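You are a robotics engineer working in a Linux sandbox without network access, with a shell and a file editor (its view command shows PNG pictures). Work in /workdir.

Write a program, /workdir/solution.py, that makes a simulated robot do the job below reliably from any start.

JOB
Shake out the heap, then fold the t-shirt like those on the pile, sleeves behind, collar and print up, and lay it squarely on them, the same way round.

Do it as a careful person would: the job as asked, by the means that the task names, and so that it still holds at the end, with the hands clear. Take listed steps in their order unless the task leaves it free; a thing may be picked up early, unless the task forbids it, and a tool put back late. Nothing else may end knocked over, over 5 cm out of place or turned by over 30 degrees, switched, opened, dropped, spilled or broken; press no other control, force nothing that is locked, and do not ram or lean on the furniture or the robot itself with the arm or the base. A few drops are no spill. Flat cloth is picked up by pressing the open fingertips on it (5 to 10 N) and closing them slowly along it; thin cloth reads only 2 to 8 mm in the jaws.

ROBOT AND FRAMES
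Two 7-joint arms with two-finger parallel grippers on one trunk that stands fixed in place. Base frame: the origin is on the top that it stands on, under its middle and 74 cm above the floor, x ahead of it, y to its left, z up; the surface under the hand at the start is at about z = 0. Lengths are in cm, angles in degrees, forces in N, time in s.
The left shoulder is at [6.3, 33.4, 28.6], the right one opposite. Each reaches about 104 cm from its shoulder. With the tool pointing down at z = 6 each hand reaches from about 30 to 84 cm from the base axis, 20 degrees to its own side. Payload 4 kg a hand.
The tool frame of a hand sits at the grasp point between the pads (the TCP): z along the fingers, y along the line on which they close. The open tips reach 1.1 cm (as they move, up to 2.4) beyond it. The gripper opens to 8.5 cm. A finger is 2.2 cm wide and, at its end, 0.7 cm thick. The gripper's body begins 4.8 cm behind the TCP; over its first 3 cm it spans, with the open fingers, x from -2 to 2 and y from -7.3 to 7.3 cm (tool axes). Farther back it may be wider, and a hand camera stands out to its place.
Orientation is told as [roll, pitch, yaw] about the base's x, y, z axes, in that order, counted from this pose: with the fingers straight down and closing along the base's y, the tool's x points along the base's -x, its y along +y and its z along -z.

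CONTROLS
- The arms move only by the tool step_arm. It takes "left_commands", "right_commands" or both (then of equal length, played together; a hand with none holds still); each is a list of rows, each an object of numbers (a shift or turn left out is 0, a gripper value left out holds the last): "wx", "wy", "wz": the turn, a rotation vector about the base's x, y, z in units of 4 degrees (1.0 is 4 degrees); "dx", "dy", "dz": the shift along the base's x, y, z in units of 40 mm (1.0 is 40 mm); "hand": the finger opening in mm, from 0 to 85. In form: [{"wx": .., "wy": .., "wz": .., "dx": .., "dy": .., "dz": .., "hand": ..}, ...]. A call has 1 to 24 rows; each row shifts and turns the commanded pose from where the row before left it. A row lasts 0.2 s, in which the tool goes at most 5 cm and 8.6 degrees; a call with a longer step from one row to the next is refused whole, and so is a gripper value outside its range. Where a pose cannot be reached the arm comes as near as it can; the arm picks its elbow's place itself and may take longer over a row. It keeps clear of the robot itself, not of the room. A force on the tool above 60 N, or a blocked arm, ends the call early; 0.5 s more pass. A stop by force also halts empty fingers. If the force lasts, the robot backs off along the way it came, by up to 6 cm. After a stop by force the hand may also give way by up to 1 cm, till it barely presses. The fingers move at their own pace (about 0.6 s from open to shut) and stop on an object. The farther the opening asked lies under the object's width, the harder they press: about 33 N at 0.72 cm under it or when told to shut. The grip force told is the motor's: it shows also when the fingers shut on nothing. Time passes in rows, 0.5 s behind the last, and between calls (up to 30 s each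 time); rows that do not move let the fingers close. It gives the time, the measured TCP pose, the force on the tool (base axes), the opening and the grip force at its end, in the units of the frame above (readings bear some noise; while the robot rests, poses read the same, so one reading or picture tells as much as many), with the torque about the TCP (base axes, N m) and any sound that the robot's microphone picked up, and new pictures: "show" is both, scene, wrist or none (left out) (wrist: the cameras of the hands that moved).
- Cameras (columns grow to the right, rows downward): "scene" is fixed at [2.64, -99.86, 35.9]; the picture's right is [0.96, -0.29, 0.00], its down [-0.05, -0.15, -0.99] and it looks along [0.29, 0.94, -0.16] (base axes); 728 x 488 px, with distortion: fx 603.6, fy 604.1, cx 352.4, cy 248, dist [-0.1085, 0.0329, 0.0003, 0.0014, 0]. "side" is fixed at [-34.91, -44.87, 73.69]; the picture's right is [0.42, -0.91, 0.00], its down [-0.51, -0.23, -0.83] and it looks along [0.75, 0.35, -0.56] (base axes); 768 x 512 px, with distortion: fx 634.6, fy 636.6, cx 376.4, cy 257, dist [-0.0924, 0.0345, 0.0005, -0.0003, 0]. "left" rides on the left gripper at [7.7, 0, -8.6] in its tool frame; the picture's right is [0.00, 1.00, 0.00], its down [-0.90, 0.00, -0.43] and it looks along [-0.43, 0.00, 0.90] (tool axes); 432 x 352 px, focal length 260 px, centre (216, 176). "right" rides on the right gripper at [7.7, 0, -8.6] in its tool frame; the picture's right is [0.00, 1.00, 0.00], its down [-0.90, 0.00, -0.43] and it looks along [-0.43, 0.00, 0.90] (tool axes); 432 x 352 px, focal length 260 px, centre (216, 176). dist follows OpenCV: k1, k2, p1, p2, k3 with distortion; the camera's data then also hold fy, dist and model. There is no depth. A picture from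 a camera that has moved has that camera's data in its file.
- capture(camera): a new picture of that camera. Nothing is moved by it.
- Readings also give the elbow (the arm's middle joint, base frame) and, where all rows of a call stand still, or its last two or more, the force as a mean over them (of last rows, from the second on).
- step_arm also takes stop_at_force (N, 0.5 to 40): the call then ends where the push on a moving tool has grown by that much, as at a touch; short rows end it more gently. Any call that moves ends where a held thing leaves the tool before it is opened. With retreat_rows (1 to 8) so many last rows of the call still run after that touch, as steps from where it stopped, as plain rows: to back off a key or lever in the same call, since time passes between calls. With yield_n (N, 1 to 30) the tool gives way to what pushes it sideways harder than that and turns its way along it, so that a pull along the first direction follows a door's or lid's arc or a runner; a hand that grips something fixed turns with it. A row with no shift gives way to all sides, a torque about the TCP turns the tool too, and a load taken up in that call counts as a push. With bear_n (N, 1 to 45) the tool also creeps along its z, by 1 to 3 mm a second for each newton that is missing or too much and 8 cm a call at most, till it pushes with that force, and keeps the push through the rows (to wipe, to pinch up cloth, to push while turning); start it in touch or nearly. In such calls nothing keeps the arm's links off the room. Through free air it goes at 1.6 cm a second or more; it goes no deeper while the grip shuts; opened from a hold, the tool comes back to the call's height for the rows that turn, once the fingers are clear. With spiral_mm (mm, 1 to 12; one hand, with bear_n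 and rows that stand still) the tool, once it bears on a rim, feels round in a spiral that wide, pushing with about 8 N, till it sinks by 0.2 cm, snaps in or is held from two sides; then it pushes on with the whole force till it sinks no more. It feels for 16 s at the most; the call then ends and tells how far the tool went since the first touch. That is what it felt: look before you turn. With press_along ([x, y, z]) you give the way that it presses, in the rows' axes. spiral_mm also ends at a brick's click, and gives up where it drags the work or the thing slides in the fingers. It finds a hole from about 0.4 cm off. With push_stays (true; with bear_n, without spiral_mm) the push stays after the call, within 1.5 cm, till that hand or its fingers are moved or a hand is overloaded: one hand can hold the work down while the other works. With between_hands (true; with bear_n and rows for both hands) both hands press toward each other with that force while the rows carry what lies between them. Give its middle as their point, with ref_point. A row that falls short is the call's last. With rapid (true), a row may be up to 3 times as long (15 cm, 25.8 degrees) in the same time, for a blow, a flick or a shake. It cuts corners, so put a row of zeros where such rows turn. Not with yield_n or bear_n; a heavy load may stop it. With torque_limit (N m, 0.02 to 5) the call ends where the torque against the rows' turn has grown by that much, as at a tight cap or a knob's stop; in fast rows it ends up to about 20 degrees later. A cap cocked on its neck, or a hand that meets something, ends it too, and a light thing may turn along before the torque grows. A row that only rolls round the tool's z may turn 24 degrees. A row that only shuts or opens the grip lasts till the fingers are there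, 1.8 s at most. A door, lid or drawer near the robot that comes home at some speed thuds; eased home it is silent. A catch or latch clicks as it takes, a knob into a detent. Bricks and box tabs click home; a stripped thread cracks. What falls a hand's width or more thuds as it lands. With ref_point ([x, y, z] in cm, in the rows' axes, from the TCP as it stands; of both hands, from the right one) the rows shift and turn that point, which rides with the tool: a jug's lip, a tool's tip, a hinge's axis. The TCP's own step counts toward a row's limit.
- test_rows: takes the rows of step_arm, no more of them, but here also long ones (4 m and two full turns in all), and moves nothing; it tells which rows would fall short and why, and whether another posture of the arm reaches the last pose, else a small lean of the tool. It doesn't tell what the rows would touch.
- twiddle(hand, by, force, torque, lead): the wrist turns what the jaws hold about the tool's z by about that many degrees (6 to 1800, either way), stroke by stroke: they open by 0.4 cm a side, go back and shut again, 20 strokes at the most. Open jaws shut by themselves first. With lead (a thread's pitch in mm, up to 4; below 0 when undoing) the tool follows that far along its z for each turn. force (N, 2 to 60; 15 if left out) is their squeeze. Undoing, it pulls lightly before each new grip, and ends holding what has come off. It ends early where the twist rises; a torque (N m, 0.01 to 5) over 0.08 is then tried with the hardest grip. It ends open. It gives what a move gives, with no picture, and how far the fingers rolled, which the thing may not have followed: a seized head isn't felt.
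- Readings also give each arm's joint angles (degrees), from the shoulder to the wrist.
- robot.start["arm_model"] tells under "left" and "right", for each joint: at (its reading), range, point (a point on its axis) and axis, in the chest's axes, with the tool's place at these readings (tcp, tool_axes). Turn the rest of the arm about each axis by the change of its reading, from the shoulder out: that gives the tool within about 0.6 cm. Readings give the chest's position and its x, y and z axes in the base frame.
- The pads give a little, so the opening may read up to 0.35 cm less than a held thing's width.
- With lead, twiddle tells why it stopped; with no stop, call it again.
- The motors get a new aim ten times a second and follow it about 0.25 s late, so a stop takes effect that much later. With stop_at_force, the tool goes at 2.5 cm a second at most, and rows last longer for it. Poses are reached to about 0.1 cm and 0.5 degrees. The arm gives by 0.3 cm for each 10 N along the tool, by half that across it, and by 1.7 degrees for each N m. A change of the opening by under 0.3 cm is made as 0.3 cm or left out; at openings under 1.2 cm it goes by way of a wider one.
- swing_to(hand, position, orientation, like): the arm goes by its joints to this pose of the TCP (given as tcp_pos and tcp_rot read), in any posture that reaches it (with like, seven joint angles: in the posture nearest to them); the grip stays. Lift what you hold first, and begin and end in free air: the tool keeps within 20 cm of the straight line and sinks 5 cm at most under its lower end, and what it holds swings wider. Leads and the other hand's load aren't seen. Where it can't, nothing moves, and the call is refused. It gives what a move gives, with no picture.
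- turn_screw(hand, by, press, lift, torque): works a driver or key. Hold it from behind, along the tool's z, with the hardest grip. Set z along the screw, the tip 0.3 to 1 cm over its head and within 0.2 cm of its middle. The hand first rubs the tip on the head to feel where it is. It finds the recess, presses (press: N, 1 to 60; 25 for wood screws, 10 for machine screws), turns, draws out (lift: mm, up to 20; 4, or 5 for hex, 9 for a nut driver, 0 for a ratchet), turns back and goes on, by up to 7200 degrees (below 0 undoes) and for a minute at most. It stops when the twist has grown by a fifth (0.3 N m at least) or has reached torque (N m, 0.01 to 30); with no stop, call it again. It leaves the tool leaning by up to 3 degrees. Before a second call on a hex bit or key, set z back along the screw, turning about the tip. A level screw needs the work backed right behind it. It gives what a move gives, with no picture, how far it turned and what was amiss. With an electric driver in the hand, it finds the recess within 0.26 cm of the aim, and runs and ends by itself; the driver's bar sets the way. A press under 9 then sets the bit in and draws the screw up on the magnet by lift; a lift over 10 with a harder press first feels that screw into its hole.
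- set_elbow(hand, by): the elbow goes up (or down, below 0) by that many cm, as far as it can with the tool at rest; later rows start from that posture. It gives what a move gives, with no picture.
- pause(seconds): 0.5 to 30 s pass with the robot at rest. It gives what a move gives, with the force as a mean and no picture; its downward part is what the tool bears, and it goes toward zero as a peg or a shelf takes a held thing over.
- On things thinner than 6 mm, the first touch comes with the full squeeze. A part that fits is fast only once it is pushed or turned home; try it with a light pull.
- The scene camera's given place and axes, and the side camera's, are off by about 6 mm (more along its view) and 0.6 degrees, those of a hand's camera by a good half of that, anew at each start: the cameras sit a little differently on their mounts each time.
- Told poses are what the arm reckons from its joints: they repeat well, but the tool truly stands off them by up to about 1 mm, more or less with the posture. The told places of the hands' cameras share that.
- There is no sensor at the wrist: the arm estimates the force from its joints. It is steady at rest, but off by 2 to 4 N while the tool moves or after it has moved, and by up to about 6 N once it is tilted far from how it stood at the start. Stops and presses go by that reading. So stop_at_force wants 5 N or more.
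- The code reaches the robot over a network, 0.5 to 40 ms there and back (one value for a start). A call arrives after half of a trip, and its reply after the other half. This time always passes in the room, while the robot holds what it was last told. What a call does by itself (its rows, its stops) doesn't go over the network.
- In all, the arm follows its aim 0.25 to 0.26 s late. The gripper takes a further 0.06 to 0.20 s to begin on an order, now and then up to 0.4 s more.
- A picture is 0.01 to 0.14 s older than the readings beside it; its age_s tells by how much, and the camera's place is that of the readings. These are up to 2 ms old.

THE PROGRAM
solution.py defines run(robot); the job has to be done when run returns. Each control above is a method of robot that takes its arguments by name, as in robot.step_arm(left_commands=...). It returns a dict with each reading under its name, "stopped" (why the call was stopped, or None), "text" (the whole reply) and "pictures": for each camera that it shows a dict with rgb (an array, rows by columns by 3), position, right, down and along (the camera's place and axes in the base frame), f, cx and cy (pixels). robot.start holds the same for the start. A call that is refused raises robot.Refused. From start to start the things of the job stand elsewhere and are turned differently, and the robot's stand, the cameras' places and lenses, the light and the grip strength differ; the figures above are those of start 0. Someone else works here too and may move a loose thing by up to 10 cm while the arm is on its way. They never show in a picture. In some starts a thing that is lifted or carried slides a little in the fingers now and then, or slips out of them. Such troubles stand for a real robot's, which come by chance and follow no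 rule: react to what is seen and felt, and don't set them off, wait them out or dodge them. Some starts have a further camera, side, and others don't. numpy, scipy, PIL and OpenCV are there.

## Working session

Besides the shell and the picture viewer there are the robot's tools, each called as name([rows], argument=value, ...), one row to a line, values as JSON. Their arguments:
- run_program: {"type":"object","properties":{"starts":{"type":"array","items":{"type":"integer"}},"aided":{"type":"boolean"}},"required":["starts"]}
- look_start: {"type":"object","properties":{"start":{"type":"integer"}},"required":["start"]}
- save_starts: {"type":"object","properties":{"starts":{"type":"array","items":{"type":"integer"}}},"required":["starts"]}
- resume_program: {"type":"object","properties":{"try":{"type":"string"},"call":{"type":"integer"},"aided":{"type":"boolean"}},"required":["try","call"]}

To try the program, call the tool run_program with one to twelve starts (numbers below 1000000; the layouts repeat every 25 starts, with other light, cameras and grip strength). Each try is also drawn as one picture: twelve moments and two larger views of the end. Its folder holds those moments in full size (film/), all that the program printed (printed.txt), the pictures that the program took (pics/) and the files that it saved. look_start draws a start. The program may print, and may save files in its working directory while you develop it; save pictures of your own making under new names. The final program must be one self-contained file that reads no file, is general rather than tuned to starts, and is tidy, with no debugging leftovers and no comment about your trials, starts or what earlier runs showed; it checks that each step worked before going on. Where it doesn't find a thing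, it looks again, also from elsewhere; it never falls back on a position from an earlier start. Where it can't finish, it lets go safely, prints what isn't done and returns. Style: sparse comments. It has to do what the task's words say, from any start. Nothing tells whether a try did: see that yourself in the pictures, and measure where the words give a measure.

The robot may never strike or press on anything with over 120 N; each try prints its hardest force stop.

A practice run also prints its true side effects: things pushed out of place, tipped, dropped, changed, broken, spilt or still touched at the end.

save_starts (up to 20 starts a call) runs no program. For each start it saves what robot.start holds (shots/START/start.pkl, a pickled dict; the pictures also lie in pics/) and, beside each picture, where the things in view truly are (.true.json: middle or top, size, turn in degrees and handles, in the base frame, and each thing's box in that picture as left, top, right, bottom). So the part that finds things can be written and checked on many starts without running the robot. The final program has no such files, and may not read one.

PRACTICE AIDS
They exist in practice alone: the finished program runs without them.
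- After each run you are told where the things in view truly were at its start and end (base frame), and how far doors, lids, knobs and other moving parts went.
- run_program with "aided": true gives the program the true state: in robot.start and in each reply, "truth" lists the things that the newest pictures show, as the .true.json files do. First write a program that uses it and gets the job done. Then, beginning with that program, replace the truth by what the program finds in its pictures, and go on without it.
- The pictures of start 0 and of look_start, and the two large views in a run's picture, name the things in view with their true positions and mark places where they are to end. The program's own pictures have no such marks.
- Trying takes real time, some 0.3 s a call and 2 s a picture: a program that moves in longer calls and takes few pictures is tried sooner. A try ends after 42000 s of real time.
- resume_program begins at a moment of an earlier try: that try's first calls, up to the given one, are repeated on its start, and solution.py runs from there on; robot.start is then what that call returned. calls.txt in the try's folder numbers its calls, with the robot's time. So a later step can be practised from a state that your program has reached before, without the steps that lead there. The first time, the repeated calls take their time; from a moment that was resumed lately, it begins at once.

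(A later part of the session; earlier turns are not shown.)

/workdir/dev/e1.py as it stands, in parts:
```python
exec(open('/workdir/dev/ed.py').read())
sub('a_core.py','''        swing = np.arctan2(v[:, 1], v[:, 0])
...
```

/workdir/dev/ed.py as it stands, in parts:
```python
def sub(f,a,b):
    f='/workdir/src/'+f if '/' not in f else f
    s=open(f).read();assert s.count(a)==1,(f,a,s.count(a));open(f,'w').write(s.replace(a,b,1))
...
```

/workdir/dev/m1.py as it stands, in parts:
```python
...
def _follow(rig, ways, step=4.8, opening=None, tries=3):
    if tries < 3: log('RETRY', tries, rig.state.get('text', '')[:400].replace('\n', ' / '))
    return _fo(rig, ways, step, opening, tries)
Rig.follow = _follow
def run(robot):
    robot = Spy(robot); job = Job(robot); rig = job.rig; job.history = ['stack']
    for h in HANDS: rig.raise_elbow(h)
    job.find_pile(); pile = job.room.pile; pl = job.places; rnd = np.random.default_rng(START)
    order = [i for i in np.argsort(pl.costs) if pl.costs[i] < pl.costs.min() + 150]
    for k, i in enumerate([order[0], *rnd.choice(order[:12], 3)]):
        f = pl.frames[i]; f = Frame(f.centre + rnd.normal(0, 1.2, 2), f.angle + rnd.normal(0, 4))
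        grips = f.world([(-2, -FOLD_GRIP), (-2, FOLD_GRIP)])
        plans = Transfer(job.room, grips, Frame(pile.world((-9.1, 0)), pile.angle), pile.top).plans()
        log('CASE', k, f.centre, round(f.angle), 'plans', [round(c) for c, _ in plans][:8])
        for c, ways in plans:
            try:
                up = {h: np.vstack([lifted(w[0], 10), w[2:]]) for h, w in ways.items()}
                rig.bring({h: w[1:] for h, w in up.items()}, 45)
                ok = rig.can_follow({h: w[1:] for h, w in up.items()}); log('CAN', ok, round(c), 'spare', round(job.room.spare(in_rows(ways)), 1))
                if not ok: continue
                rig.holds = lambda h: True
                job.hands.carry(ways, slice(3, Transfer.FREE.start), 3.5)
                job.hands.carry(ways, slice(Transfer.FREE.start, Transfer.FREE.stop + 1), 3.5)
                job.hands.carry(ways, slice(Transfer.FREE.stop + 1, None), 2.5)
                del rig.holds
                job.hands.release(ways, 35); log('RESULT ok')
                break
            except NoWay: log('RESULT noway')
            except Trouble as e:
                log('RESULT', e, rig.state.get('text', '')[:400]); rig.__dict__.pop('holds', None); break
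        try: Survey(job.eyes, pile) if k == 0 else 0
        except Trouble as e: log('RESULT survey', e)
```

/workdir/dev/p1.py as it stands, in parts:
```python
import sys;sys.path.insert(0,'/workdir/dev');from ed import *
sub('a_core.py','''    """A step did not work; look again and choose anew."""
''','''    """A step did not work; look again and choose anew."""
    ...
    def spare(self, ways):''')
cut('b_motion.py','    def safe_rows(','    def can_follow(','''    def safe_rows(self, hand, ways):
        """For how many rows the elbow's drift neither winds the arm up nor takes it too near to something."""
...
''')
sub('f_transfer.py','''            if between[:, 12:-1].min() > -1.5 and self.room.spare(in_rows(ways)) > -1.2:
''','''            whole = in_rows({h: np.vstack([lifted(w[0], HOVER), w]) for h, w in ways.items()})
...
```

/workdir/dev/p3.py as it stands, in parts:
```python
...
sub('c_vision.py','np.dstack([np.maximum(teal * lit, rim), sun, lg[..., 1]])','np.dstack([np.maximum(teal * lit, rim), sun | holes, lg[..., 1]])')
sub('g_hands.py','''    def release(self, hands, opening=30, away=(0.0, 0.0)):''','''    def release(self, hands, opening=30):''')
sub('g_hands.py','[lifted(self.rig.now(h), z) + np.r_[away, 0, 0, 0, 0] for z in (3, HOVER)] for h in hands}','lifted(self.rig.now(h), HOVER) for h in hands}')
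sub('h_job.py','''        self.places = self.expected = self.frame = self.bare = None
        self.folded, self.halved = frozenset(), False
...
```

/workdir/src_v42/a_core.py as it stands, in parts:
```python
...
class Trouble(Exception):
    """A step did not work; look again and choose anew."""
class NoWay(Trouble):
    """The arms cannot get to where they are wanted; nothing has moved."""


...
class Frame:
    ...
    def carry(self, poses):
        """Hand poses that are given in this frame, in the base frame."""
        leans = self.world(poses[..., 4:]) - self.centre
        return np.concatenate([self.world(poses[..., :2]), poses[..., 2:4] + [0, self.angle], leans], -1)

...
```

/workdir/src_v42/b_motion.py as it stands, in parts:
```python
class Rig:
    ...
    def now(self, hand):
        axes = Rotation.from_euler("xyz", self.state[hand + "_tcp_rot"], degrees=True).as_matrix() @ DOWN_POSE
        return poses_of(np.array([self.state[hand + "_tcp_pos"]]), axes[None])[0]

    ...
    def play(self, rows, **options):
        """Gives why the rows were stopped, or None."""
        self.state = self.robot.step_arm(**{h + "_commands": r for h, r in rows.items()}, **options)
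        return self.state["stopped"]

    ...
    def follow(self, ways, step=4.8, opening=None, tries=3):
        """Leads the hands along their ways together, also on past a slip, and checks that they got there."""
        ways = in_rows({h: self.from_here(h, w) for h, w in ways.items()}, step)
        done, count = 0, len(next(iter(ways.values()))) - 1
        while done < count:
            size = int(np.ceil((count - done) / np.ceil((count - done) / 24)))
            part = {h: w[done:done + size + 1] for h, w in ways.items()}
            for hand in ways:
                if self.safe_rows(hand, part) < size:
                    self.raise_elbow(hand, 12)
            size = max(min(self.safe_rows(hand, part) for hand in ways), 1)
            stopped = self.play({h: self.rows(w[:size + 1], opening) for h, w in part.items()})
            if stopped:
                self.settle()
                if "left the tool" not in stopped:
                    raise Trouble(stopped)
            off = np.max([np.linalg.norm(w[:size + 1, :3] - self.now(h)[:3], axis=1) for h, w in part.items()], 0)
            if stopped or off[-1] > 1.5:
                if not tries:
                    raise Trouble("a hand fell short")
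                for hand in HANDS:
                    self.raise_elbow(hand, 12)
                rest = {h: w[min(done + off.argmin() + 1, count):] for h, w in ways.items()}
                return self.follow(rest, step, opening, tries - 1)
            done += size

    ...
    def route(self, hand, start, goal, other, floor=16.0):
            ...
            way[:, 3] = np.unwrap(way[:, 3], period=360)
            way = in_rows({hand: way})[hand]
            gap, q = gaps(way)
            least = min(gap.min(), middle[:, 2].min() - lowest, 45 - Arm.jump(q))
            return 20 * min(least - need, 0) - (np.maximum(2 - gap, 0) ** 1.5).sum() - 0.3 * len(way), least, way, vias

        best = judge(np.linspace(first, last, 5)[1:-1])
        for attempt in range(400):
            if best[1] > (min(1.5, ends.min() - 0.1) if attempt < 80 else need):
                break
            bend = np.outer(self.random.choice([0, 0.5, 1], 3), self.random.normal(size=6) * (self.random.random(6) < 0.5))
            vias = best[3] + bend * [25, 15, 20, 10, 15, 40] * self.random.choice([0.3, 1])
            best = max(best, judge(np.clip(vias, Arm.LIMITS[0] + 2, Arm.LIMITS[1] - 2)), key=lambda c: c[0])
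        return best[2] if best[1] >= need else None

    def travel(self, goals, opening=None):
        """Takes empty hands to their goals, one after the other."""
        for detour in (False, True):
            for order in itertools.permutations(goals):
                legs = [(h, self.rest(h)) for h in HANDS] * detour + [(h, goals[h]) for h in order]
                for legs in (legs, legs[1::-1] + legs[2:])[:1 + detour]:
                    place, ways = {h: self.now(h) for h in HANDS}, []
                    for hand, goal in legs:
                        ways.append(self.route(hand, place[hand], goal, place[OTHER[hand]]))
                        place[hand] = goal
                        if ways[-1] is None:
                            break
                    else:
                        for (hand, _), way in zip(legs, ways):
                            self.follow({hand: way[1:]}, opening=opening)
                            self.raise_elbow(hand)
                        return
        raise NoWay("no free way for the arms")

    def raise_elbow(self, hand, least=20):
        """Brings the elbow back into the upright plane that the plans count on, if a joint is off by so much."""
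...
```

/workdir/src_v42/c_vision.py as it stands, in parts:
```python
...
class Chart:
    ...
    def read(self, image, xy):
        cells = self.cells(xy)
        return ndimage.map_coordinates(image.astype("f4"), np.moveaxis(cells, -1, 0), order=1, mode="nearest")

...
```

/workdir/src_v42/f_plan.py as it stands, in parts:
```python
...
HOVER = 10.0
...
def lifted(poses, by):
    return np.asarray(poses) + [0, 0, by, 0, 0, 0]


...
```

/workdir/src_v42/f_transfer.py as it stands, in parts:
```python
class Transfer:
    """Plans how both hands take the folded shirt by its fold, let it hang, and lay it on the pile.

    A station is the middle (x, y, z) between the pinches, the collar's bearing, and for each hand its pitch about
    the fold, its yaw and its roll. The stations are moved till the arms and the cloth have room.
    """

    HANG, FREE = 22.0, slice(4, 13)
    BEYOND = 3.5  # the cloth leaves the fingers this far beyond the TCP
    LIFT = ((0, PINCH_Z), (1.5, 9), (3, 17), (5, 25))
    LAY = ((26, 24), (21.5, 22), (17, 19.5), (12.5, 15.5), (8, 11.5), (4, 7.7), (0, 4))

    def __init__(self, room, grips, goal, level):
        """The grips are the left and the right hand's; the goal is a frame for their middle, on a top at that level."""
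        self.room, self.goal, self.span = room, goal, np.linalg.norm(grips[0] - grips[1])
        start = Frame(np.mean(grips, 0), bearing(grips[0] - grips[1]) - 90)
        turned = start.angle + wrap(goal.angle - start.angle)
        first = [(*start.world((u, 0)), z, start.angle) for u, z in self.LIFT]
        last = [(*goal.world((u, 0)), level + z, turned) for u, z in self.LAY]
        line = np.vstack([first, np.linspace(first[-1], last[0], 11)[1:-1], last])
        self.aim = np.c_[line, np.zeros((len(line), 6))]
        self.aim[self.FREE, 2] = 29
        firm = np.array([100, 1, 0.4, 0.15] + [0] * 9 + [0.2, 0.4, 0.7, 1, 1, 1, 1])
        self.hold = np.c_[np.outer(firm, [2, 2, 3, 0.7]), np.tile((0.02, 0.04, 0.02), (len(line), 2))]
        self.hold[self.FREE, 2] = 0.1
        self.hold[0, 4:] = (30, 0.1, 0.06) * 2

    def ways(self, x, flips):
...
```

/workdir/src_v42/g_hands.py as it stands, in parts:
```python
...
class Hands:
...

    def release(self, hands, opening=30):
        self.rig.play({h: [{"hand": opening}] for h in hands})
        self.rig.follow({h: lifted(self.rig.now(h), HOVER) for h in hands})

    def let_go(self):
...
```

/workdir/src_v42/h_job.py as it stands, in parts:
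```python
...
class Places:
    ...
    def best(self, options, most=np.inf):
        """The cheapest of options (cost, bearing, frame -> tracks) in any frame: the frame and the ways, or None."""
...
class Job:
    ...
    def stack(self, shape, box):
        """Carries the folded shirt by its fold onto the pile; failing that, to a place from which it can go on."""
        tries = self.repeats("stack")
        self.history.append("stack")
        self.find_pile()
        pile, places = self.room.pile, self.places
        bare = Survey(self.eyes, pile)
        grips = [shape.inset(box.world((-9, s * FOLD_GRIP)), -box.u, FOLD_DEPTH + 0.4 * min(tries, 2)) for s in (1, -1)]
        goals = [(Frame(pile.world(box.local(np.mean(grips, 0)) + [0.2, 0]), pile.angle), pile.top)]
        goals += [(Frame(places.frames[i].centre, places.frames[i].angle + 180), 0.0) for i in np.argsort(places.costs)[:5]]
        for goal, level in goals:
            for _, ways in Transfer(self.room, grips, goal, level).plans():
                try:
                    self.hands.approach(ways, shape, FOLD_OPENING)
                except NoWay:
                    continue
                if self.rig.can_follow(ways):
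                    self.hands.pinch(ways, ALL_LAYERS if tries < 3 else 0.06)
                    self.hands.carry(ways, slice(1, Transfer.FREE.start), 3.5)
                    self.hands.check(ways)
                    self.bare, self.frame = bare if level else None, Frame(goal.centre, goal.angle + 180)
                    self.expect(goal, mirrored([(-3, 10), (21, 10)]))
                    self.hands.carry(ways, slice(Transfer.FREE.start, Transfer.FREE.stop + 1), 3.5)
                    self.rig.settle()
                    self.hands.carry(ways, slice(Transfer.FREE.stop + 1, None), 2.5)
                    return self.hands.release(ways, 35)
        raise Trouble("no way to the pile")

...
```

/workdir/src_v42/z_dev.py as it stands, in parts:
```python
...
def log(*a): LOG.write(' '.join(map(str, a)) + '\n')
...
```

```bash
cd /workdir; cat > dev/e43.py <<'EOF'
exec(open('/workdir/dev/ed.py').read())
sub('a_core.py','"""The arms cannot get to where they are wanted; nothing has moved."""','"""The arms cannot get to where they are wanted."""')
sub('b_motion.py','raise Trouble("a hand fell short")','raise NoWay("a hand fell short")')
sub('b_motion.py','if best[1] > (min(1.5, ends.min() - 0.1) if attempt < 80 else need):','if best[1] > (np.clip(ends.min() - 0.1, 0.5, 1.5) if attempt < 80 else need):')
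sub('b_motion.py','''                        for (hand, _), way in zip(legs, ways):
                            self.follow({hand: way[1:]}, opening=opening)
                            self.raise_elbow(hand)
                        return
''','''                        with contextlib.suppress(NoWay):
                            for (hand, _), way in zip(legs, ways):
                                self.follow({hand: way[1:]}, opening=opening)
                                self.raise_elbow(hand)
                            return
''')
sub('f_transfer.py','LAY = ((26, 24), (21.5, 22), (17, 19.5), (12.5, 15.5), (8, 11.5), (4, 7.7), (0, 4))',
 'LAY = ((26, 24.5), (21.5, 22.5), (17, 20), (12.5, 16), (8, 12.2), (4, 8.6), (0, 5.2), (0, 13))  # the last with open hands')
sub('f_transfer.py','[0.2, 0.4, 0.7, 1, 1, 1, 1])','[0.2, 0.4, 0.7, 1, 1, 1, 1, 0.4])')
sub('g_hands.py','''    def release(self, hands, opening=30):
        self.rig.play({h: [{"hand": opening}] for h in hands})
        self.rig.follow({h: lifted(self.rig.now(h), HOVER) for h in hands})
''','''    def release(self, hands, opening=30, away=None):
        self.rig.play({h: [{"hand": opening}] for h in hands})
        self.rig.follow(away or {h: lifted(self.rig.now(h), HOVER) for h in hands})
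''')
sub('h_job.py','''                    self.hands.carry(ways, slice(Transfer.FREE.stop + 1, None), 2.5)
                    return self.hands.release(ways, 35)
''','''                    self.hands.carry(ways, slice(Transfer.FREE.stop + 1, -1), 2.5)
                    return self.hands.release(ways, 35, {h: w[-1] for h, w in ways.items()})
''')
sub('/workdir/dev/m1.py','slice(Transfer.FREE.stop + 1, None), 2.5)','slice(Transfer.FREE.stop + 1, -1), 2.5)')
sub('/workdir/dev/m1.py',"job.hands.release(ways, 35);","job.hands.release(ways, 35, {h: w[-1] for h, w in ways.items()});")
sub('/workdir/dev/m1.py',"log('RETRY', tries, rig.state.get('text', '')[:400].replace('\\n', ' / '))","log('RETRY', tries, rig.state['left_tcp_pos'], rig.state['right_tcp_pos'], [l[:150] for l in rig.state.get('text', '').split('\\n') if 'reach' in l])")
sub('/workdir/dev/m1.py',"log('RESULT', e, rig.state.get('text', '')[:400]);","log('RESULT', e);")
EOF
python3 dev/e43.py; ./build.sh; time bash dev/fakeall.sh 2>&1 | cut -c1-200
```

```text
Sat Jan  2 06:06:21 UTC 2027
Still running in the background as job /tmp/bash_jobs.1000/5862441d3913 (pid 16735).
```

```bash
cat /tmp/bash_jobs.1000/5862441d3913/stdout | cut -c1-170; cat /tmp/bash_jobs.1000/5862441d3913/stderr
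```

```text
0 ([37., -9.]), 240.0, 132)  tips hem s1 s-1 half stack 10 TROUBLE the shirt was not found < find_shirt  0 205s
1 ([43., -9.]), 135.0, 289)  tips hem s1 s-1 half stack  1 69s
2 ([37., 15.]), 105.0, 224)  draw tips hem s1 s-1 half stack  2 105s
3 ([37.,  9.]), 120.0, 141)  draw tips hem s1 s-1 half stack  3 136s
4 ([34., -3.]), 255.0, 189)  tips hem s1 s-1 half stack  4 98s
5 ([43., -6.]), 270.0, 118)  draw tips hem s1 s-1 half stack  5 136s
6 ([43., -3.]), 270.0, 138)  tips hem s1 s-1 half stack  6 133s
7 ([31.,  0.]), 285.0, 189)  tips hem s1 s-1 half stack  7 79s
8 ([40., 15.]), 120.0, 139)  draw tips hem s1 s-1 half stack  8 109s
9 ([37., 12.]), 120.0, 145)  draw tips hem s1 s-1 half stack  9 118s
10 ([37., -9.]), 150.0, 163)  tips hem s1 s-1 half stack  10 76s
11 ([37., -9.]), 240.0, 172)  tips hem s1 s-1 half stack  11 136s
12 ([37., 12.]), 120.0, 127)  draw tips hem s1 s-1 half stack  12 119s
13 ([31.,  3.]), 285.0, 254)  tips hem s1 s-1 half stack  13 87s
14 ([37., -9.]), 240.0, 157)  tips hem s1 s-1 half stack 10 TROUBLE the shirt was not found < find_shirt  14 203s
15 ([34., -9.]), 255.0, 223)  tips hem s1 s-1 half stack  15 66s
16 ([31.,  0.]), 285.0, 191)  tips hem s1 s-1 half stack  16 103s
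17 ([ 37., -15.]), 255.0, 179)  tips hem s1 s-1 half stack  17 83s
18 ([37., 12.]), 120.0, 124)  tips hem s1 s-1 half stack  18 145s
19 ([34.,  9.]), 120.0, 142)  draw tips hem s1 s-1 half stack  19 109s
20 ([37.,  9.]), 120.0, 139)  tips hem s1 s-1 half stack  20 130s
21 ([37., 12.]), 120.0, 122)  tips hem s1 s-1 half stack  21 127s
22 ([34.,  9.]), 120.0, 153)  draw tips hem s1 s-1 half stack  22 132s
23 ([40., -6.]), 255.0, 105)  tips hem s1 s-1 half stack  23 116s
24 ([37.,  9.]), 120.0, 131)  tips hem s1 s-1 half stack  24 125s

real	25m34.152s
user	46m37.983s
sys	0m11.109s
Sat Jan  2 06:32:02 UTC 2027
```

run_program(starts=[702,703,708,709,712,718,719,724,700,701,710,714], aided=true)

```text
start 702: the program ran to its end; ended at 1268 s after 644 calls; force stops 0; side effects: none; picture: runs/043_start702/film.png
truly, at the start (base frame, cm): rumpled teal t-shirt middle [13.8, 12.1, 3.2], its own corners (two of the hem, then the upper outer ends) [[9.0, 18.5, 0.1], [13.7, 12.9, 0.1], [8.3, 2.6, 0.1], [17.2, 21.0, 0.1]], the middle of its top edge [16.6, 3.9, 0.5], 21% lying open
truly, at the end (base frame, cm): rumpled teal t-shirt middle [-24.3, -12.2, 6.0], its own corners (two of the hem, then the upper outer ends) [[-17.1, -12.7, 6.8], [-19.3, -16.3, 6.0], [-19.4, -19.3, 5.8], [-16.0, -6.0, 4.8]], the middle of its top edge [-12.6, -15.8, 4.7], 28% lying open; folded teal t-shirt middle [-23.2, -12.2, 3.6], turned -111.0 degrees; folded teal t-shirt middle [-23.4, -11.9, 1.5], turned -113.0 degrees; shirt board middle [-23.4, -11.8, 0.3], turned -112.0 degrees

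start 703: the program ran to its end; ended at 357 s after 185 calls; force stops 0; side effects: none; picture: runs/043_start703/film.png
truly, at the start (base frame, cm): rumpled teal t-shirt middle [16.1, 8.4, 3.2], its own corners (two of the hem, then the upper outer ends) [[10.7, 14.2, 0.1], [16.0, 9.1, 0.1], [11.6, -1.7, 0.1], [18.6, 17.5, 0.1]], the middle of its top edge [19.7, 0.4, 0.5], 20% lying open
truly, at the end (base frame, cm): rumpled teal t-shirt middle [-22.2, -15.8, 6.1], its own corners (two of the hem, then the upper outer ends) [[-18.8, -22.6, 5.7], [-20.4, -22.9, 6.6], [-25.9, -19.6, 5.6], [-16.6, -16.9, 6.5]], the middle of its top edge [-18.8, -26.9, 4.8], 28% lying open; folded teal t-shirt middle [-22.0, -16.6, 3.6], turned -158.0 degrees; folded teal t-shirt middle [-21.5, -15.8, 1.5], turned -161.0 degrees; shirt board middle [-21.9, -16.2, 0.3], turned -160.0 degrees

start 708: the program ran to its end; ended at 498 s after 263 calls; force stops 0; side effects: none; picture: runs/043_start708/film.png
truly, at the start (base frame, cm): rumpled teal t-shirt middle [17.0, 12.9, 3.2], its own corners (two of the hem, then the upper outer ends) [[11.0, 18.1, 0.1], [16.7, 13.6, 0.1], [13.7, 2.4, 0.1], [18.4, 22.3, 0.1]], the middle of its top edge [21.4, 5.4, 0.5], 20% lying open
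truly, at the end (base frame, cm): rumpled teal t-shirt middle [-22.8, -16.4, 6.2], its own corners (two of the hem, then the upper outer ends) [[-19.3, -23.0, 6.3], [-21.0, -23.1, 5.9], [-27.9, -22.3, 6.1], [-16.3, -17.4, 5.5]], the middle of its top edge [-17.1, -25.6, 4.8], 27% lying open; folded teal t-shirt middle [-22.1, -17.4, 3.6], turned -153.0 degrees; folded teal t-shirt middle [-21.9, -16.9, 1.5], turned -156.0 degrees; shirt board middle [-22.0, -17.0, 0.3], turned -155.0 degrees

start 709: the program ran to its end; ended at 2434 s after 1213 calls; force stops 0; side effects: none; picture: runs/043_start709/film.png
truly, at the start (base frame, cm): rumpled teal t-shirt middle [17.0, 12.8, 3.2], its own corners (two of the hem, then the upper outer ends) [[10.4, 17.2, 0.1], [16.7, 13.5, 0.1], [15.0, 1.9, 0.1], [17.2, 22.3, 0.1]], the middle of its top edge [22.3, 5.9, 0.5], 21% lying open
truly, at the end (base frame, cm): rumpled teal t-shirt middle [37.2, 9.9, 0.5], its own corners (two of the hem, then the upper outer ends) [[30.5, -0.1, 1.6], [17.4, 25.3, 0.4], [46.8, 31.9, 0.3], [45.9, -15.1, 0.5]], the middle of its top edge [56.1, 8.5, 0.2], 83% lying open
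Not done: the shirt is not folded and on the pile.

start 712: the program ran to its end; ended at 700 s after 372 calls; force stops 2, the hardest at 97 N; side effects: none; picture: runs/043_start712/film.png
truly, at the start (base frame, cm): rumpled teal t-shirt middle [12.7, 14.4, 3.2], its own corners (two of the hem, then the upper outer ends) [[5.3, 17.2, 0.1], [12.3, 15.0, 0.1], [13.3, 3.3, 0.1], [10.8, 23.6, 0.1]], the middle of its top edge [19.5, 8.9, 0.5], 20% lying open
truly, at the end (base frame, cm): rumpled teal t-shirt middle [42.9, 4.6, 1.5], its own corners (two of the hem, then the upper outer ends) [[47.9, -1.2, 1.1], [44.3, -2.2, 1.6], [35.4, -0.6, 0.1], [48.2, 5.4, 1.8]], the middle of its top edge [46.9, -6.6, 0.2], 27% lying open; folded teal t-shirt middle [-17.6, -14.3, 3.6], turned -149.0 degrees; folded teal t-shirt middle [-17.6, -14.0, 1.5], turned -151.0 degrees; shirt board middle [-17.4, -13.8, 0.3], turned -149.0 degrees
Not done: the shirt is not folded and on the pile. the shirt has been moved

start 718: the program ran to its end; ended at 394 s after 196 calls; force stops 0; side effects: none; picture: runs/043_start718/film.png
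truly, at the start (base frame, cm): rumpled teal t-shirt middle [22.3, 16.2, 3.2], its own corners (two of the hem, then the upper outer ends) [[15.9, 20.9, 0.1], [22.0, 16.9, 0.1], [19.8, 5.5, 0.1], [23.0, 25.7, 0.1]], the middle of its top edge [27.3, 9.1, 0.5], 21% lying open
truly, at the end (base frame, cm): rumpled teal t-shirt middle [-18.5, -14.3, 6.0], its own corners (two of the hem, then the upper outer ends) [[-10.3, -15.4, 5.7], [-11.7, -19.0, 5.7], [-18.8, -24.0, 5.2], [-10.5, -8.6, 5.4]], the middle of its top edge [-8.2, -18.5, 4.8], 28% lying open; folded teal t-shirt middle [-17.7, -14.9, 3.6], turned -111.0 degrees; folded teal t-shirt middle [-17.7, -14.5, 1.5], turned -114.0 degrees; shirt board middle [-17.8, -14.5, 0.3], turned -113.0 degrees

start 719: the program ran to its end; ended at 411 s after 204 calls; force stops 0; side effects: none; picture: runs/043_start719/film.png
truly, at the start (base frame, cm): rumpled teal t-shirt middle [14.0, 6.4, 3.2], its own corners (two of the hem, then the upper outer ends) [[8.0, 11.6, 0.1], [13.8, 7.1, 0.1], [10.6, -4.1, 0.1], [15.5, 15.7, 0.1]], the middle of its top edge [18.4, -1.1, 0.5], 21% lying open
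truly, at the end (base frame, cm): rumpled teal t-shirt middle [-21.0, -17.7, 6.1], its own corners (two of the hem, then the upper outer ends) [[-17.7, -23.9, 5.5], [-19.7, -25.2, 5.8], [-25.3, -22.9, 6.6], [-14.3, -21.1, 6.6]], the middle of its top edge [-16.4, -27.8, 4.8], 27% lying open; folded teal t-shirt middle [-20.8, -18.4, 3.6], turned -154.0 degrees; folded teal t-shirt middle [-20.6, -17.9, 1.5], turned -156.0 degrees; shirt board middle [-20.7, -18.0, 0.3], turned -155.0 degrees

start 724: the program ran to its end; ended at 507 s after 235 calls; force stops 0; side effects: none; picture: runs/043_start724/film.png
truly, at the start (base frame, cm): rumpled teal t-shirt middle [13.0, 17.8, 3.2], its own corners (two of the hem, then the upper outer ends) [[9.5, 24.9, 0.1], [13.0, 18.5, 0.1], [5.8, 9.4, 0.1], [17.9, 25.8, 0.1]], the middle of its top edge [14.2, 9.1, 0.5], 21% lying open
truly, at the end (base frame, cm): rumpled teal t-shirt middle [-20.6, -11.7, 6.0], its own corners (two of the hem, then the upper outer ends) [[-14.4, -15.4, 5.3], [-15.8, -16.3, 5.4], [-19.9, -14.9, 5.5], [-13.0, -15.8, 4.8]], the middle of its top edge [-14.8, -22.4, 4.8], 29% lying open; folded teal t-shirt middle [-19.4, -12.2, 3.6], turned -146.0 degrees; folded teal t-shirt middle [-19.5, -12.1, 1.5], turned -149.0 degrees; shirt board middle [-19.3, -11.8, 0.3], turned -147.0 degrees

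start 700: the program ran to its end; ended at 1709 s after 829 calls; force stops 0; side effects: none; picture: runs/043_start700/film.png
truly, at the start (base frame, cm): rumpled teal t-shirt middle [24.1, -11.3, 3.2], its own corners (two of the hem, then the upper outer ends) [[16.2, -11.8, 0.1], [23.4, -10.9, 0.1], [29.1, -21.1, 0.1], [18.5, -3.6, 0.1]], the middle of its top edge [32.5, -13.5, 0.5], 21% lying open; folded teal t-shirt middle [15.7, -56.9, 3.6], turned -79.0 degrees; shirt board middle [15.4, -56.6, 0.3], turned -80.0 degrees
truly, at the end (base frame, cm): rumpled teal t-shirt middle [14.2, -57.9, 6.2], its own corners (two of the hem, then the upper outer ends) [[19.5, -56.6, 7.0], [20.3, -56.8, 5.7], [20.7, -60.5, 6.9], [16.7, -55.0, 6.2]], the middle of its top edge [25.5, -55.4, 4.8], 29% lying open; folded teal t-shirt middle [15.7, -56.9, 3.6], turned -79.0 degrees; folded teal t-shirt middle [15.7, -56.0, 1.5], turned -82.0 degrees; shirt board middle [15.4, -56.7, 0.3], turned -80.0 degrees

start 701: the program ran to its end; ended at 4396 s after 5152 calls; force stops 0; side effects: none; picture: runs/043_start701/film.png
truly, at the start (base frame, cm): rumpled teal t-shirt middle [1.0, -16.6, 3.2], its own corners (two of the hem, then the upper outer ends) [[-3.3, -23.3, 0.1], [0.3, -17.0, 0.1], [11.9, -18.4, 0.1], [-8.5, -16.5, 0.1]], the middle of its top edge [7.8, -11.1, 0.5], 20% lying open; folded teal t-shirt middle [28.1, -40.4, 3.6], turned -51.0 degrees; folded teal t-shirt middle [28.1, -40.7, 1.5], turned -53.0 degrees; shirt board middle [27.7, -40.3, 0.3], turned -52.0 degrees
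truly, at the end (base frame, cm): rumpled teal t-shirt middle [50.2, -15.5, 1.5], its own corners (two of the hem, then the upper outer ends) [[56.0, -20.2, 1.4], [53.7, -22.2, 0.8], [47.1, -20.1, 1.7], [55.2, -10.4, 1.2]], the middle of its top edge [58.0, -24.0, 0.2], 27% lying open; folded teal t-shirt middle [28.1, -40.4, 3.6], turned -51.0 degrees; folded teal t-shirt middle [28.1, -40.7, 1.5], turned -53.0 degrees; shirt board middle [27.7, -40.3, 0.3], turned -52.0 degrees
Not done: the shirt is not folded and on the pile. no place to look from

start 710: the program ran to its end; ended at 10315 s after 10286 calls; force stops 0; side effects: tee pile was pushed out of place; picture: runs/043_start710/film.png
truly, at the start (base frame, cm): rumpled teal t-shirt middle [2.1, -14.9, 3.2], its own corners (two of the hem, then the upper outer ends) [[-4.2, -19.7, 0.1], [1.4, -15.0, 0.1], [11.8, -20.3, 0.1], [-6.7, -11.6, 0.1]], the middle of its top edge [10.4, -12.1, 0.5], 21% lying open; folded teal t-shirt middle [26.5, -41.4, 3.6], turned -37.0 degrees; folded teal t-shirt middle [26.0, -40.9, 1.5], turned -40.0 degrees; shirt board middle [26.1, -41.5, 0.3], turned -39.0 degrees
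truly, at the end (base frame, cm): rumpled teal t-shirt middle [20.8, 3.6, 2.1], its own corners (two of the hem, then the upper outer ends) [[11.9, -9.9, 0.2], [15.6, -15.9, 2.5], [19.7, 4.4, 5.7], [19.3, 6.3, 0.1]], the middle of its top edge [28.5, 18.5, 1.9], 26% lying open; folded teal t-shirt middle [32.9, -47.6, 3.6], turned -44.0 degrees; folded teal t-shirt middle [25.8, -43.6, 1.5], turned -47.0 degrees; shirt board middle [26.2, -41.5, 0.3], turned -39.0 degrees
Not done: the shirt is not folded and on the pile. no free way for the arms

start 714: the program ran to its end; ended at 2133 s after 1002 calls; force stops 0; side effects: none; picture: runs/043_start714/film.png
truly, at the start (base frame, cm): rumpled teal t-shirt middle [26.1, -9.4, 3.2], its own corners (two of the hem, then the upper outer ends) [[18.2, -8.8, 0.1], [25.5, -9.0, 0.1], [29.6, -19.9, 0.1], [21.8, -1.0, 0.1]], the middle of its top edge [34.1, -12.9, 0.5], 21% lying open; folded teal t-shirt middle [13.2, -56.4, 3.6], turned -76.0 degrees; folded teal t-shirt middle [13.1, -55.5, 1.5], turned -79.0 degrees; shirt board middle [12.8, -56.2, 0.3], turned -77.0 degrees
truly, at the end (base frame, cm): rumpled teal t-shirt middle [29.5, -17.7, 1.1], its own corners (two of the hem, then the upper outer ends) [[45.9, -21.1, 0.2], [45.3, -23.6, 0.2], [20.7, -13.5, 3.3], [32.2, -5.4, 0.6]], the middle of its top edge [22.9, -8.1, 3.7], 44% lying open; folded teal t-shirt middle [13.2, -56.4, 3.6], turned -76.0 degrees; folded teal t-shirt middle [13.1, -55.5, 1.5], turned -79.0 degrees; shirt board middle [12.8, -56.2, 0.3], turned -77.0 degrees
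Not done: the shirt is not folded and on the pile.
```

```bash
cd /workdir; for s in 702 703 708 709 712 718 719 724 700 701 710 714; do d=runs/043_start$s; echo "== $s $(grep HISTORY $d/log.txt | tr -d "',[]" | sed 's/HISTORY//;s/side /s/g' | cut -c1-420)"; grep -E "^SURVEY|^NEAT" $d/log.txt | sed 's/ bare.*//' | paste - - | cut -c1-120; grep TROUBLE $d/log.txt | sort | uniq -c | cut -c1-170; done
```

```text
== 702  draw tips hem s1 s-1 half half stack off tips tips hem hem hem tips tips tips hem tips hem s1 s-1 half stack
SURVEY over [3.9 2.4 0.  1.2] shift [4.8 1.6 3.9]	NEAT False
SURVEY over [1.1 0.5 0.1 0.2] shift [ 1.8 -0.1  4.3]	NEAT True
      1 TROUBLE the left hand holds too little cloth < check<pinch<turn_over<fold_collar<fold
== 703  draw tips hem s1 s-1 half stack
SURVEY over [1.1 0.3 0.  0.8] shift [1.8 0.1 3.6]	NEAT True
== 708  draw tips hem s1 s-1 half stack stack
SURVEY over [0.4 1.2 0.3 0. ] shift [1.  0.3 3.5]	NEAT True
      1 TROUBLE the right hand holds too little cloth < check<pinch<stack
== 709  draw tips hem s1 s-1 half stack off tips hem tips tips tips tips hem s1 s-1 half half stack off tips hem tips hem s1 s-1 half stack off tips tips tips tips hem tips hem tips hem tips hem hem s1 s-1 half stack off tips tips hem
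SURVEY over [ 1.7  0.2 -0.   2.8] shift [ 2.6 -1.6  3.8]	NEAT False
SURVEY over [1.8 0.7 0.  3. ] shift [ 2.3 -1.8  3.5]	NEAT False
SURVEY over [2.3 0.2 0.  0.8] shift [ 2.7 -0.3  3.5]	NEAT False
SURVEY over [1.  2.5 0.  0. ] shift [1.4 0.7 3.3]	NEAT False
      1 TROUBLE the left hand holds too little cloth < check<pinch<turn_over<fold_collar<fold
== 712  draw tips hem s1 s-1 half stack draw tips draw draw draw draw draw draw tips draw
SURVEY over [-1.8  1.2  2.7  0.1] shift [-1.9  0.1 -0. ]	NEAT False
      1 TROUBLE stopped in row 3 (right hand): the force on the tool passed its limit at 76 N (the readings are from after the stop); the commanded pose is now the measur
      1 TROUBLE stopped in row 3 (right hand): the force on the tool passed its limit at 97 N (the readings are from after the stop); the commanded pose is now the measur
      1 TROUBLE the pile was not found < find_pile
      5 TROUBLE the shirt has been moved < confirm<approach<draw
      3 TROUBLE the shirt has been moved < confirm<approach<draw<unfold<fold
== 718  tips hem s1 s-1 half stack
SURVEY over [ 0.2  0.7 -0.1  1. ] shift [1.1 0.  3.7]	NEAT True
== 719  draw tips hem s1 s-1 half stack
SURVEY over [ 1.1  0.9  0.  -0. ] shift [ 2.  -0.2  3.8]	NEAT True
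== 724  tips hem s1 s-1 half stack
SURVEY over [1.3 0.5 0.3 1.3] shift [ 2.1 -1.2  3.8]	NEAT True
== 700  tips hem s1 s-1 half stack off tips draw tips hem tips hem tips hem s1 s-1 half stack stack off tips tips tips tips hem tips hem s1 s-1 half half stack
SURVEY over [ 0.  -0.   0.2  1.9] shift [ 0.1 -2.8  3. ]	NEAT False
SURVEY over [0.1 0.8 0.4 1.9] shift [ 0.4 -0.6  2.8]	NEAT False
SURVEY over [0.5 0.7 0.2 1.7] shift [ 0.4 -1.2  3.6]	NEAT True
      1 TROUBLE the cloth has no edge where one is expected < inset<lay_by_hem<unfold<fold
      1 TROUBLE the right hand holds too little cloth < check<pinch<turn_over<fold_collar<fold
== 701  tips hem s1 s-1 half
     10 TROUBLE no place to look from < look_at<shirt_at<find_shirt
== 710  tips hem s1 s-1 half stack stack stack stack stack stack stack tips tips tips tips tips draw tips tips tips hem tips tips tips draw tips draw tips draw
      1 TROUBLE a hand fell short < follow<follow<follow<follow<carry<lay_by_hem<unfold<fold
      1 TROUBLE a hand fell short < follow<follow<follow<follow<carry<shake_out
      4 TROUBLE a hand fell short < follow<follow<follow<follow<carry<shake_out<<genexpr><unfold<fold
      4 TROUBLE no free way for the arms < travel<bring<approach<draw
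      4 TROUBLE no free way for the arms < travel<bring<approach<shake_out
      3 TROUBLE no free way for the arms < travel<bring<approach<shake_out<<genexpr><unfold<fold
      1 TROUBLE no place to look from < look_at<shirt_at<find_shirt
== 714  tips tips hem s1 s-1 half tips tips tips tips tips hem s1 s-1 half stack off tips hem tips tips tips tips tips tips tips tips tips tips tips tips tips tips tips tips tips hem hem hem tips tips hem hem tips hem tips hem hem tips tips
SURVEY over [0.  0.  2.  2.6] shift [-0.  -2.4  3.5]	NEAT False
```

```bash
cd /workdir; d=runs/043_start701; n=$(grep -n "MOVE half" $d/log.txt | head -1 | cut -d: -f1); sed -n "$n,+26p" $d/log.txt | cut -c1-260; grep -E "^TABLE|^PILE" $d/log.txt; head -c 1500 $d/calls.txt | tail -3
```

```text
MOVE half {'r': ([22.7, 1.3, 2.7, 586.1], [52.1, -27.0, 4.5]), 'l': ([32.2, 10.7, 2.7, 406.1], [61.1, -17.1, 4.5])}
#96 [1756s t=208.6] step_arm/3 fold_collar>turn_over>pinch  l [32.2, 10.6, 2.8] F[-1.1, -1.5, 4.2] w3.56/0.7 q[30, 37, 3, 124, -35, 29, -41] | r [22.7, 1.4, 2.8] F[-1.5, 1.5, 4.5] w3.48/1.0 q[77, 34, 12, 133, 23, -1, 135]
#97 [1968s t=214.5] step_arm/3 fold_collar>turn_over>pinch  l [32.3, 10.6, 2.9] F[1.2, -2.2, 6.6] w0.24/19.8 q[29, 36, 2, 124, -35, 28, -41] | r [22.7, 1.4, 2.9] F[-1.0, 2.2, 7.3] w0.65/7.0 q[77, 34, 11, 133, 23, -1, 135]
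#98 [2002s t=215.3] set_elbow/0 turn_over>carry>raise_elbow  r [22.7, 1.4, 2.9] F[-0.9, 2.1, 7.3] w0.65/7.7 q[77, 34, 11, 133, 23, -1, 135]
#99 [2054s t=216.8] step_arm/2 fold_collar>turn_over>carry  l [33.8, 9.0, 9.2] F[-0.1, -1.8, -0.2] w0.19/19.9 q[36, 30, 9, 116, -27, 44, -52] | r [24.4, -0.4, 9.2] F[0.4, 1.7, 0.4] w0.35/29.8 q[23, 28, -35, 134, 30, 7, 145]
#100 [2081s t=217.6] set_elbow/0 turn_over>carry>raise_elbow  r [24.4, -0.4, 9.1] F[0.2, 1.5, 0.1] w0.35/29.8 q[23, 28, -35, 134, 30, 7, 145]
#101 [2107s t=218.4] step_arm/1 fold_collar>turn_over>carry  l [35.4, 7.5, 11.6] F[-0.9, -2.7, -1.3] w0.19/19.8 q[36, 28, 10, 113, -27, 46, -54] | r [26.0, -2.0, 11.6] F[0.8, 0.2, -0.3] w0.35/29.9 q[5, 29, -50, 132, 23, 13, 157]
#102 [2146s t=219.8] set_elbow/0 turn_over>carry>raise_elbow  r [26.0, -2.0, 11.6] F[0.2, 1.8, -0.9] w0.35/29.1 q[8, 27, -45, 132, 11, 12, 169]
#103 [2172s t=220.7] step_arm/1 fold_collar>turn_over>carry  l [37.4, 5.6, 13.7] F[1.0, -0.7, -1.0] w0.19/19.7 q[36, 26, 9, 111, -28, 46, -54] | r [28.0, -3.9, 13.7] F[-1.1, 0.7, 1.1] w0.35/29.7 q[-6, 28, -55, 130, 9, 19, 175]
#104 [2313s t=224.7] step_arm/12 fold_collar>turn_over>carry  l [61.0, -17.1, 4.4] F[-0.4, 0.6, 0.5] w0.19/19.8 q[47, 69, 18, 39, -19, 65, -82] | r [51.7, -26.8, 5.2] F[1.2, 1.5, 1.5] w0.35/30.1 q[-32, 117, -137, 85, 87, 117, 176]
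#105 [2351s t=225.8] step_arm/1 fold_collar>turn_over>release  l [61.0, -17.1, 4.4] F[0.3, 0.2, 0.7] w3.0/0.1 q[47, 69, 18, 39, -19, 65, -82] | r [51.7, -26.8, 5.2] F[0.9, 1.5, 1.6] w3.05/0.0 q[-32, 117, -137, 85, 87, 117, 176]
#106 [2382s t=226.9] step_arm/3 fold_collar>turn_over>release  l [61.1, -17.0, 14.4] F[-0.5, -2.7, -0.9] w3.0/0.0 q[46, 64, 18, 30, -18, 78, -83] | r [51.7, -26.8, 15.2] F[0.8, 1.8, 0.0] w3.05/0.0 q[-38, 99, -125, 82, 68, 108, 172]
#107 [2405s t=230.6] step_arm/11 look_from>bring>travel  l [44.2, -12.7, 37.7] F[-0.3, -1.1, 0.9] w8.53/0.0 q[57, 31, 7, 53, 2, 84, -21]
#108 [2406s t=231.6] set_elbow/0 bring>travel>raise_elbow  r [51.7, -26.9, 15.2] F[-0.3, 1.4, 1.4] w3.05/0.0 q[-40, 96, -119, 82, 64, 103, 175]
#109 [2407s t=232.6] step_arm/6 look_from>bring>travel  r [50.3, -30.0, 17.8] F[-0.2, 0.4, 0.9] w8.53/0.1 q[-37, 100, -136, 85, 72, 117, 175]
#110 [2408s t=233.4] set_elbow/0 bring>travel>raise_elbow  r [50.4, -30.0, 17.8] F[-0.2, 0.5, 1.0] w8.53/0.1 q[-37, 100, -136, 85, 72, 118, 175]
#111 [2408s t=234.2] set_elbow/0 bring>travel>raise_elbow  r [50.4, -30.0, 17.8] F[-0.3, 0.3, 0.8] w8.53/0.1 q[-37, 100, -136, 85, 72, 118, 175]
#112 [2409s t=234.9] step_arm/6 look_from>bring>travel  r [50.2, -30.1, 17.9] F[-0.4, 0.6, 0.5] w8.53/0.1 q[-37, 100, -136, 85, 72, 117, 175]
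#113 [2410s t=235.8] set_elbow/0 bring>travel>raise_elbow  r [50.2, -30.1, 17.9] F[-0.5, 0.5, 0.5] w8.53/0.2 q[-37, 100, -136, 85, 72, 117, 175]
#114 [2410s t=236.6] set_elbow/0 bring>travel>raise_elbow  r [50.2, -30.1, 17.9] F[-0.4, 0.6, 0.4] w8.53/0.1 q[-37, 100, -136, 85, 72, 117, 175]
#115 [2411s t=237.3] step_arm/6 look_from>bring>travel  r [50.0, -30.2, 18.0] F[0.2, 1.0, 1.2] w8.53/0.1 q[-38, 100, -136, 86, 72, 117, 175]
#116 [2412s t=238.1] set_elbow/0 bring>travel>raise_elbow  r [50.0, -30.2, 18.0] F[0.3, 0.8, 1.3] w8.53/0.0 q[-38, 100, -136, 86, 72, 117, 175]
#117 [2412s t=239.0] set_elbow/0 bring>travel>raise_elbow  r [50.0, -30.2, 18.0] F[0.3, 0.9, 1.3] w8.53/0.0 q[-38, 100, -136, 86, 72, 117, 175]
#118 [2413s t=239.7] step_arm/6 look_from>bring>travel  r [49.9, -30.4, 18.1] F[-0.7, 1.4, -1.3] w8.53/0.0 q[-38, 100, -136, 86, 71, 118, 175]
#119 [2414s t=240.5] set_elbow/0 bring>travel>raise_elbow  r [49.9, -30.4, 18.1] F[-0.6, 1.1, -1.4] w8.53/0.1 q[-38, 100, -136, 86, 71, 118, 175]
#120 [2415s t=241.2] step_arm/6 look_from>bring>travel  r [49.6, -30.5, 18.2] F[1.6, 1.9, -0.5] w8.53/0.0 q[-38, 100, -136, 87, 71, 117, 175]
#121 [2415s t=242.1] set_elbow/0 bring>travel>raise_elbow  r [49.6, -30.5, 18.2] F[1.4, 2.1, -0.6] w8.53/0.0 q[-38, 100, -136, 87, 71, 117, 175]
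TABLE [10.2 59.7] 45.0
PILE [ 28.6 -40.8] [39.5 22.4 18.4  5.2]
78 172.7 s capture
79 174.1 s step_arm
80 175.6 s step_arm
```

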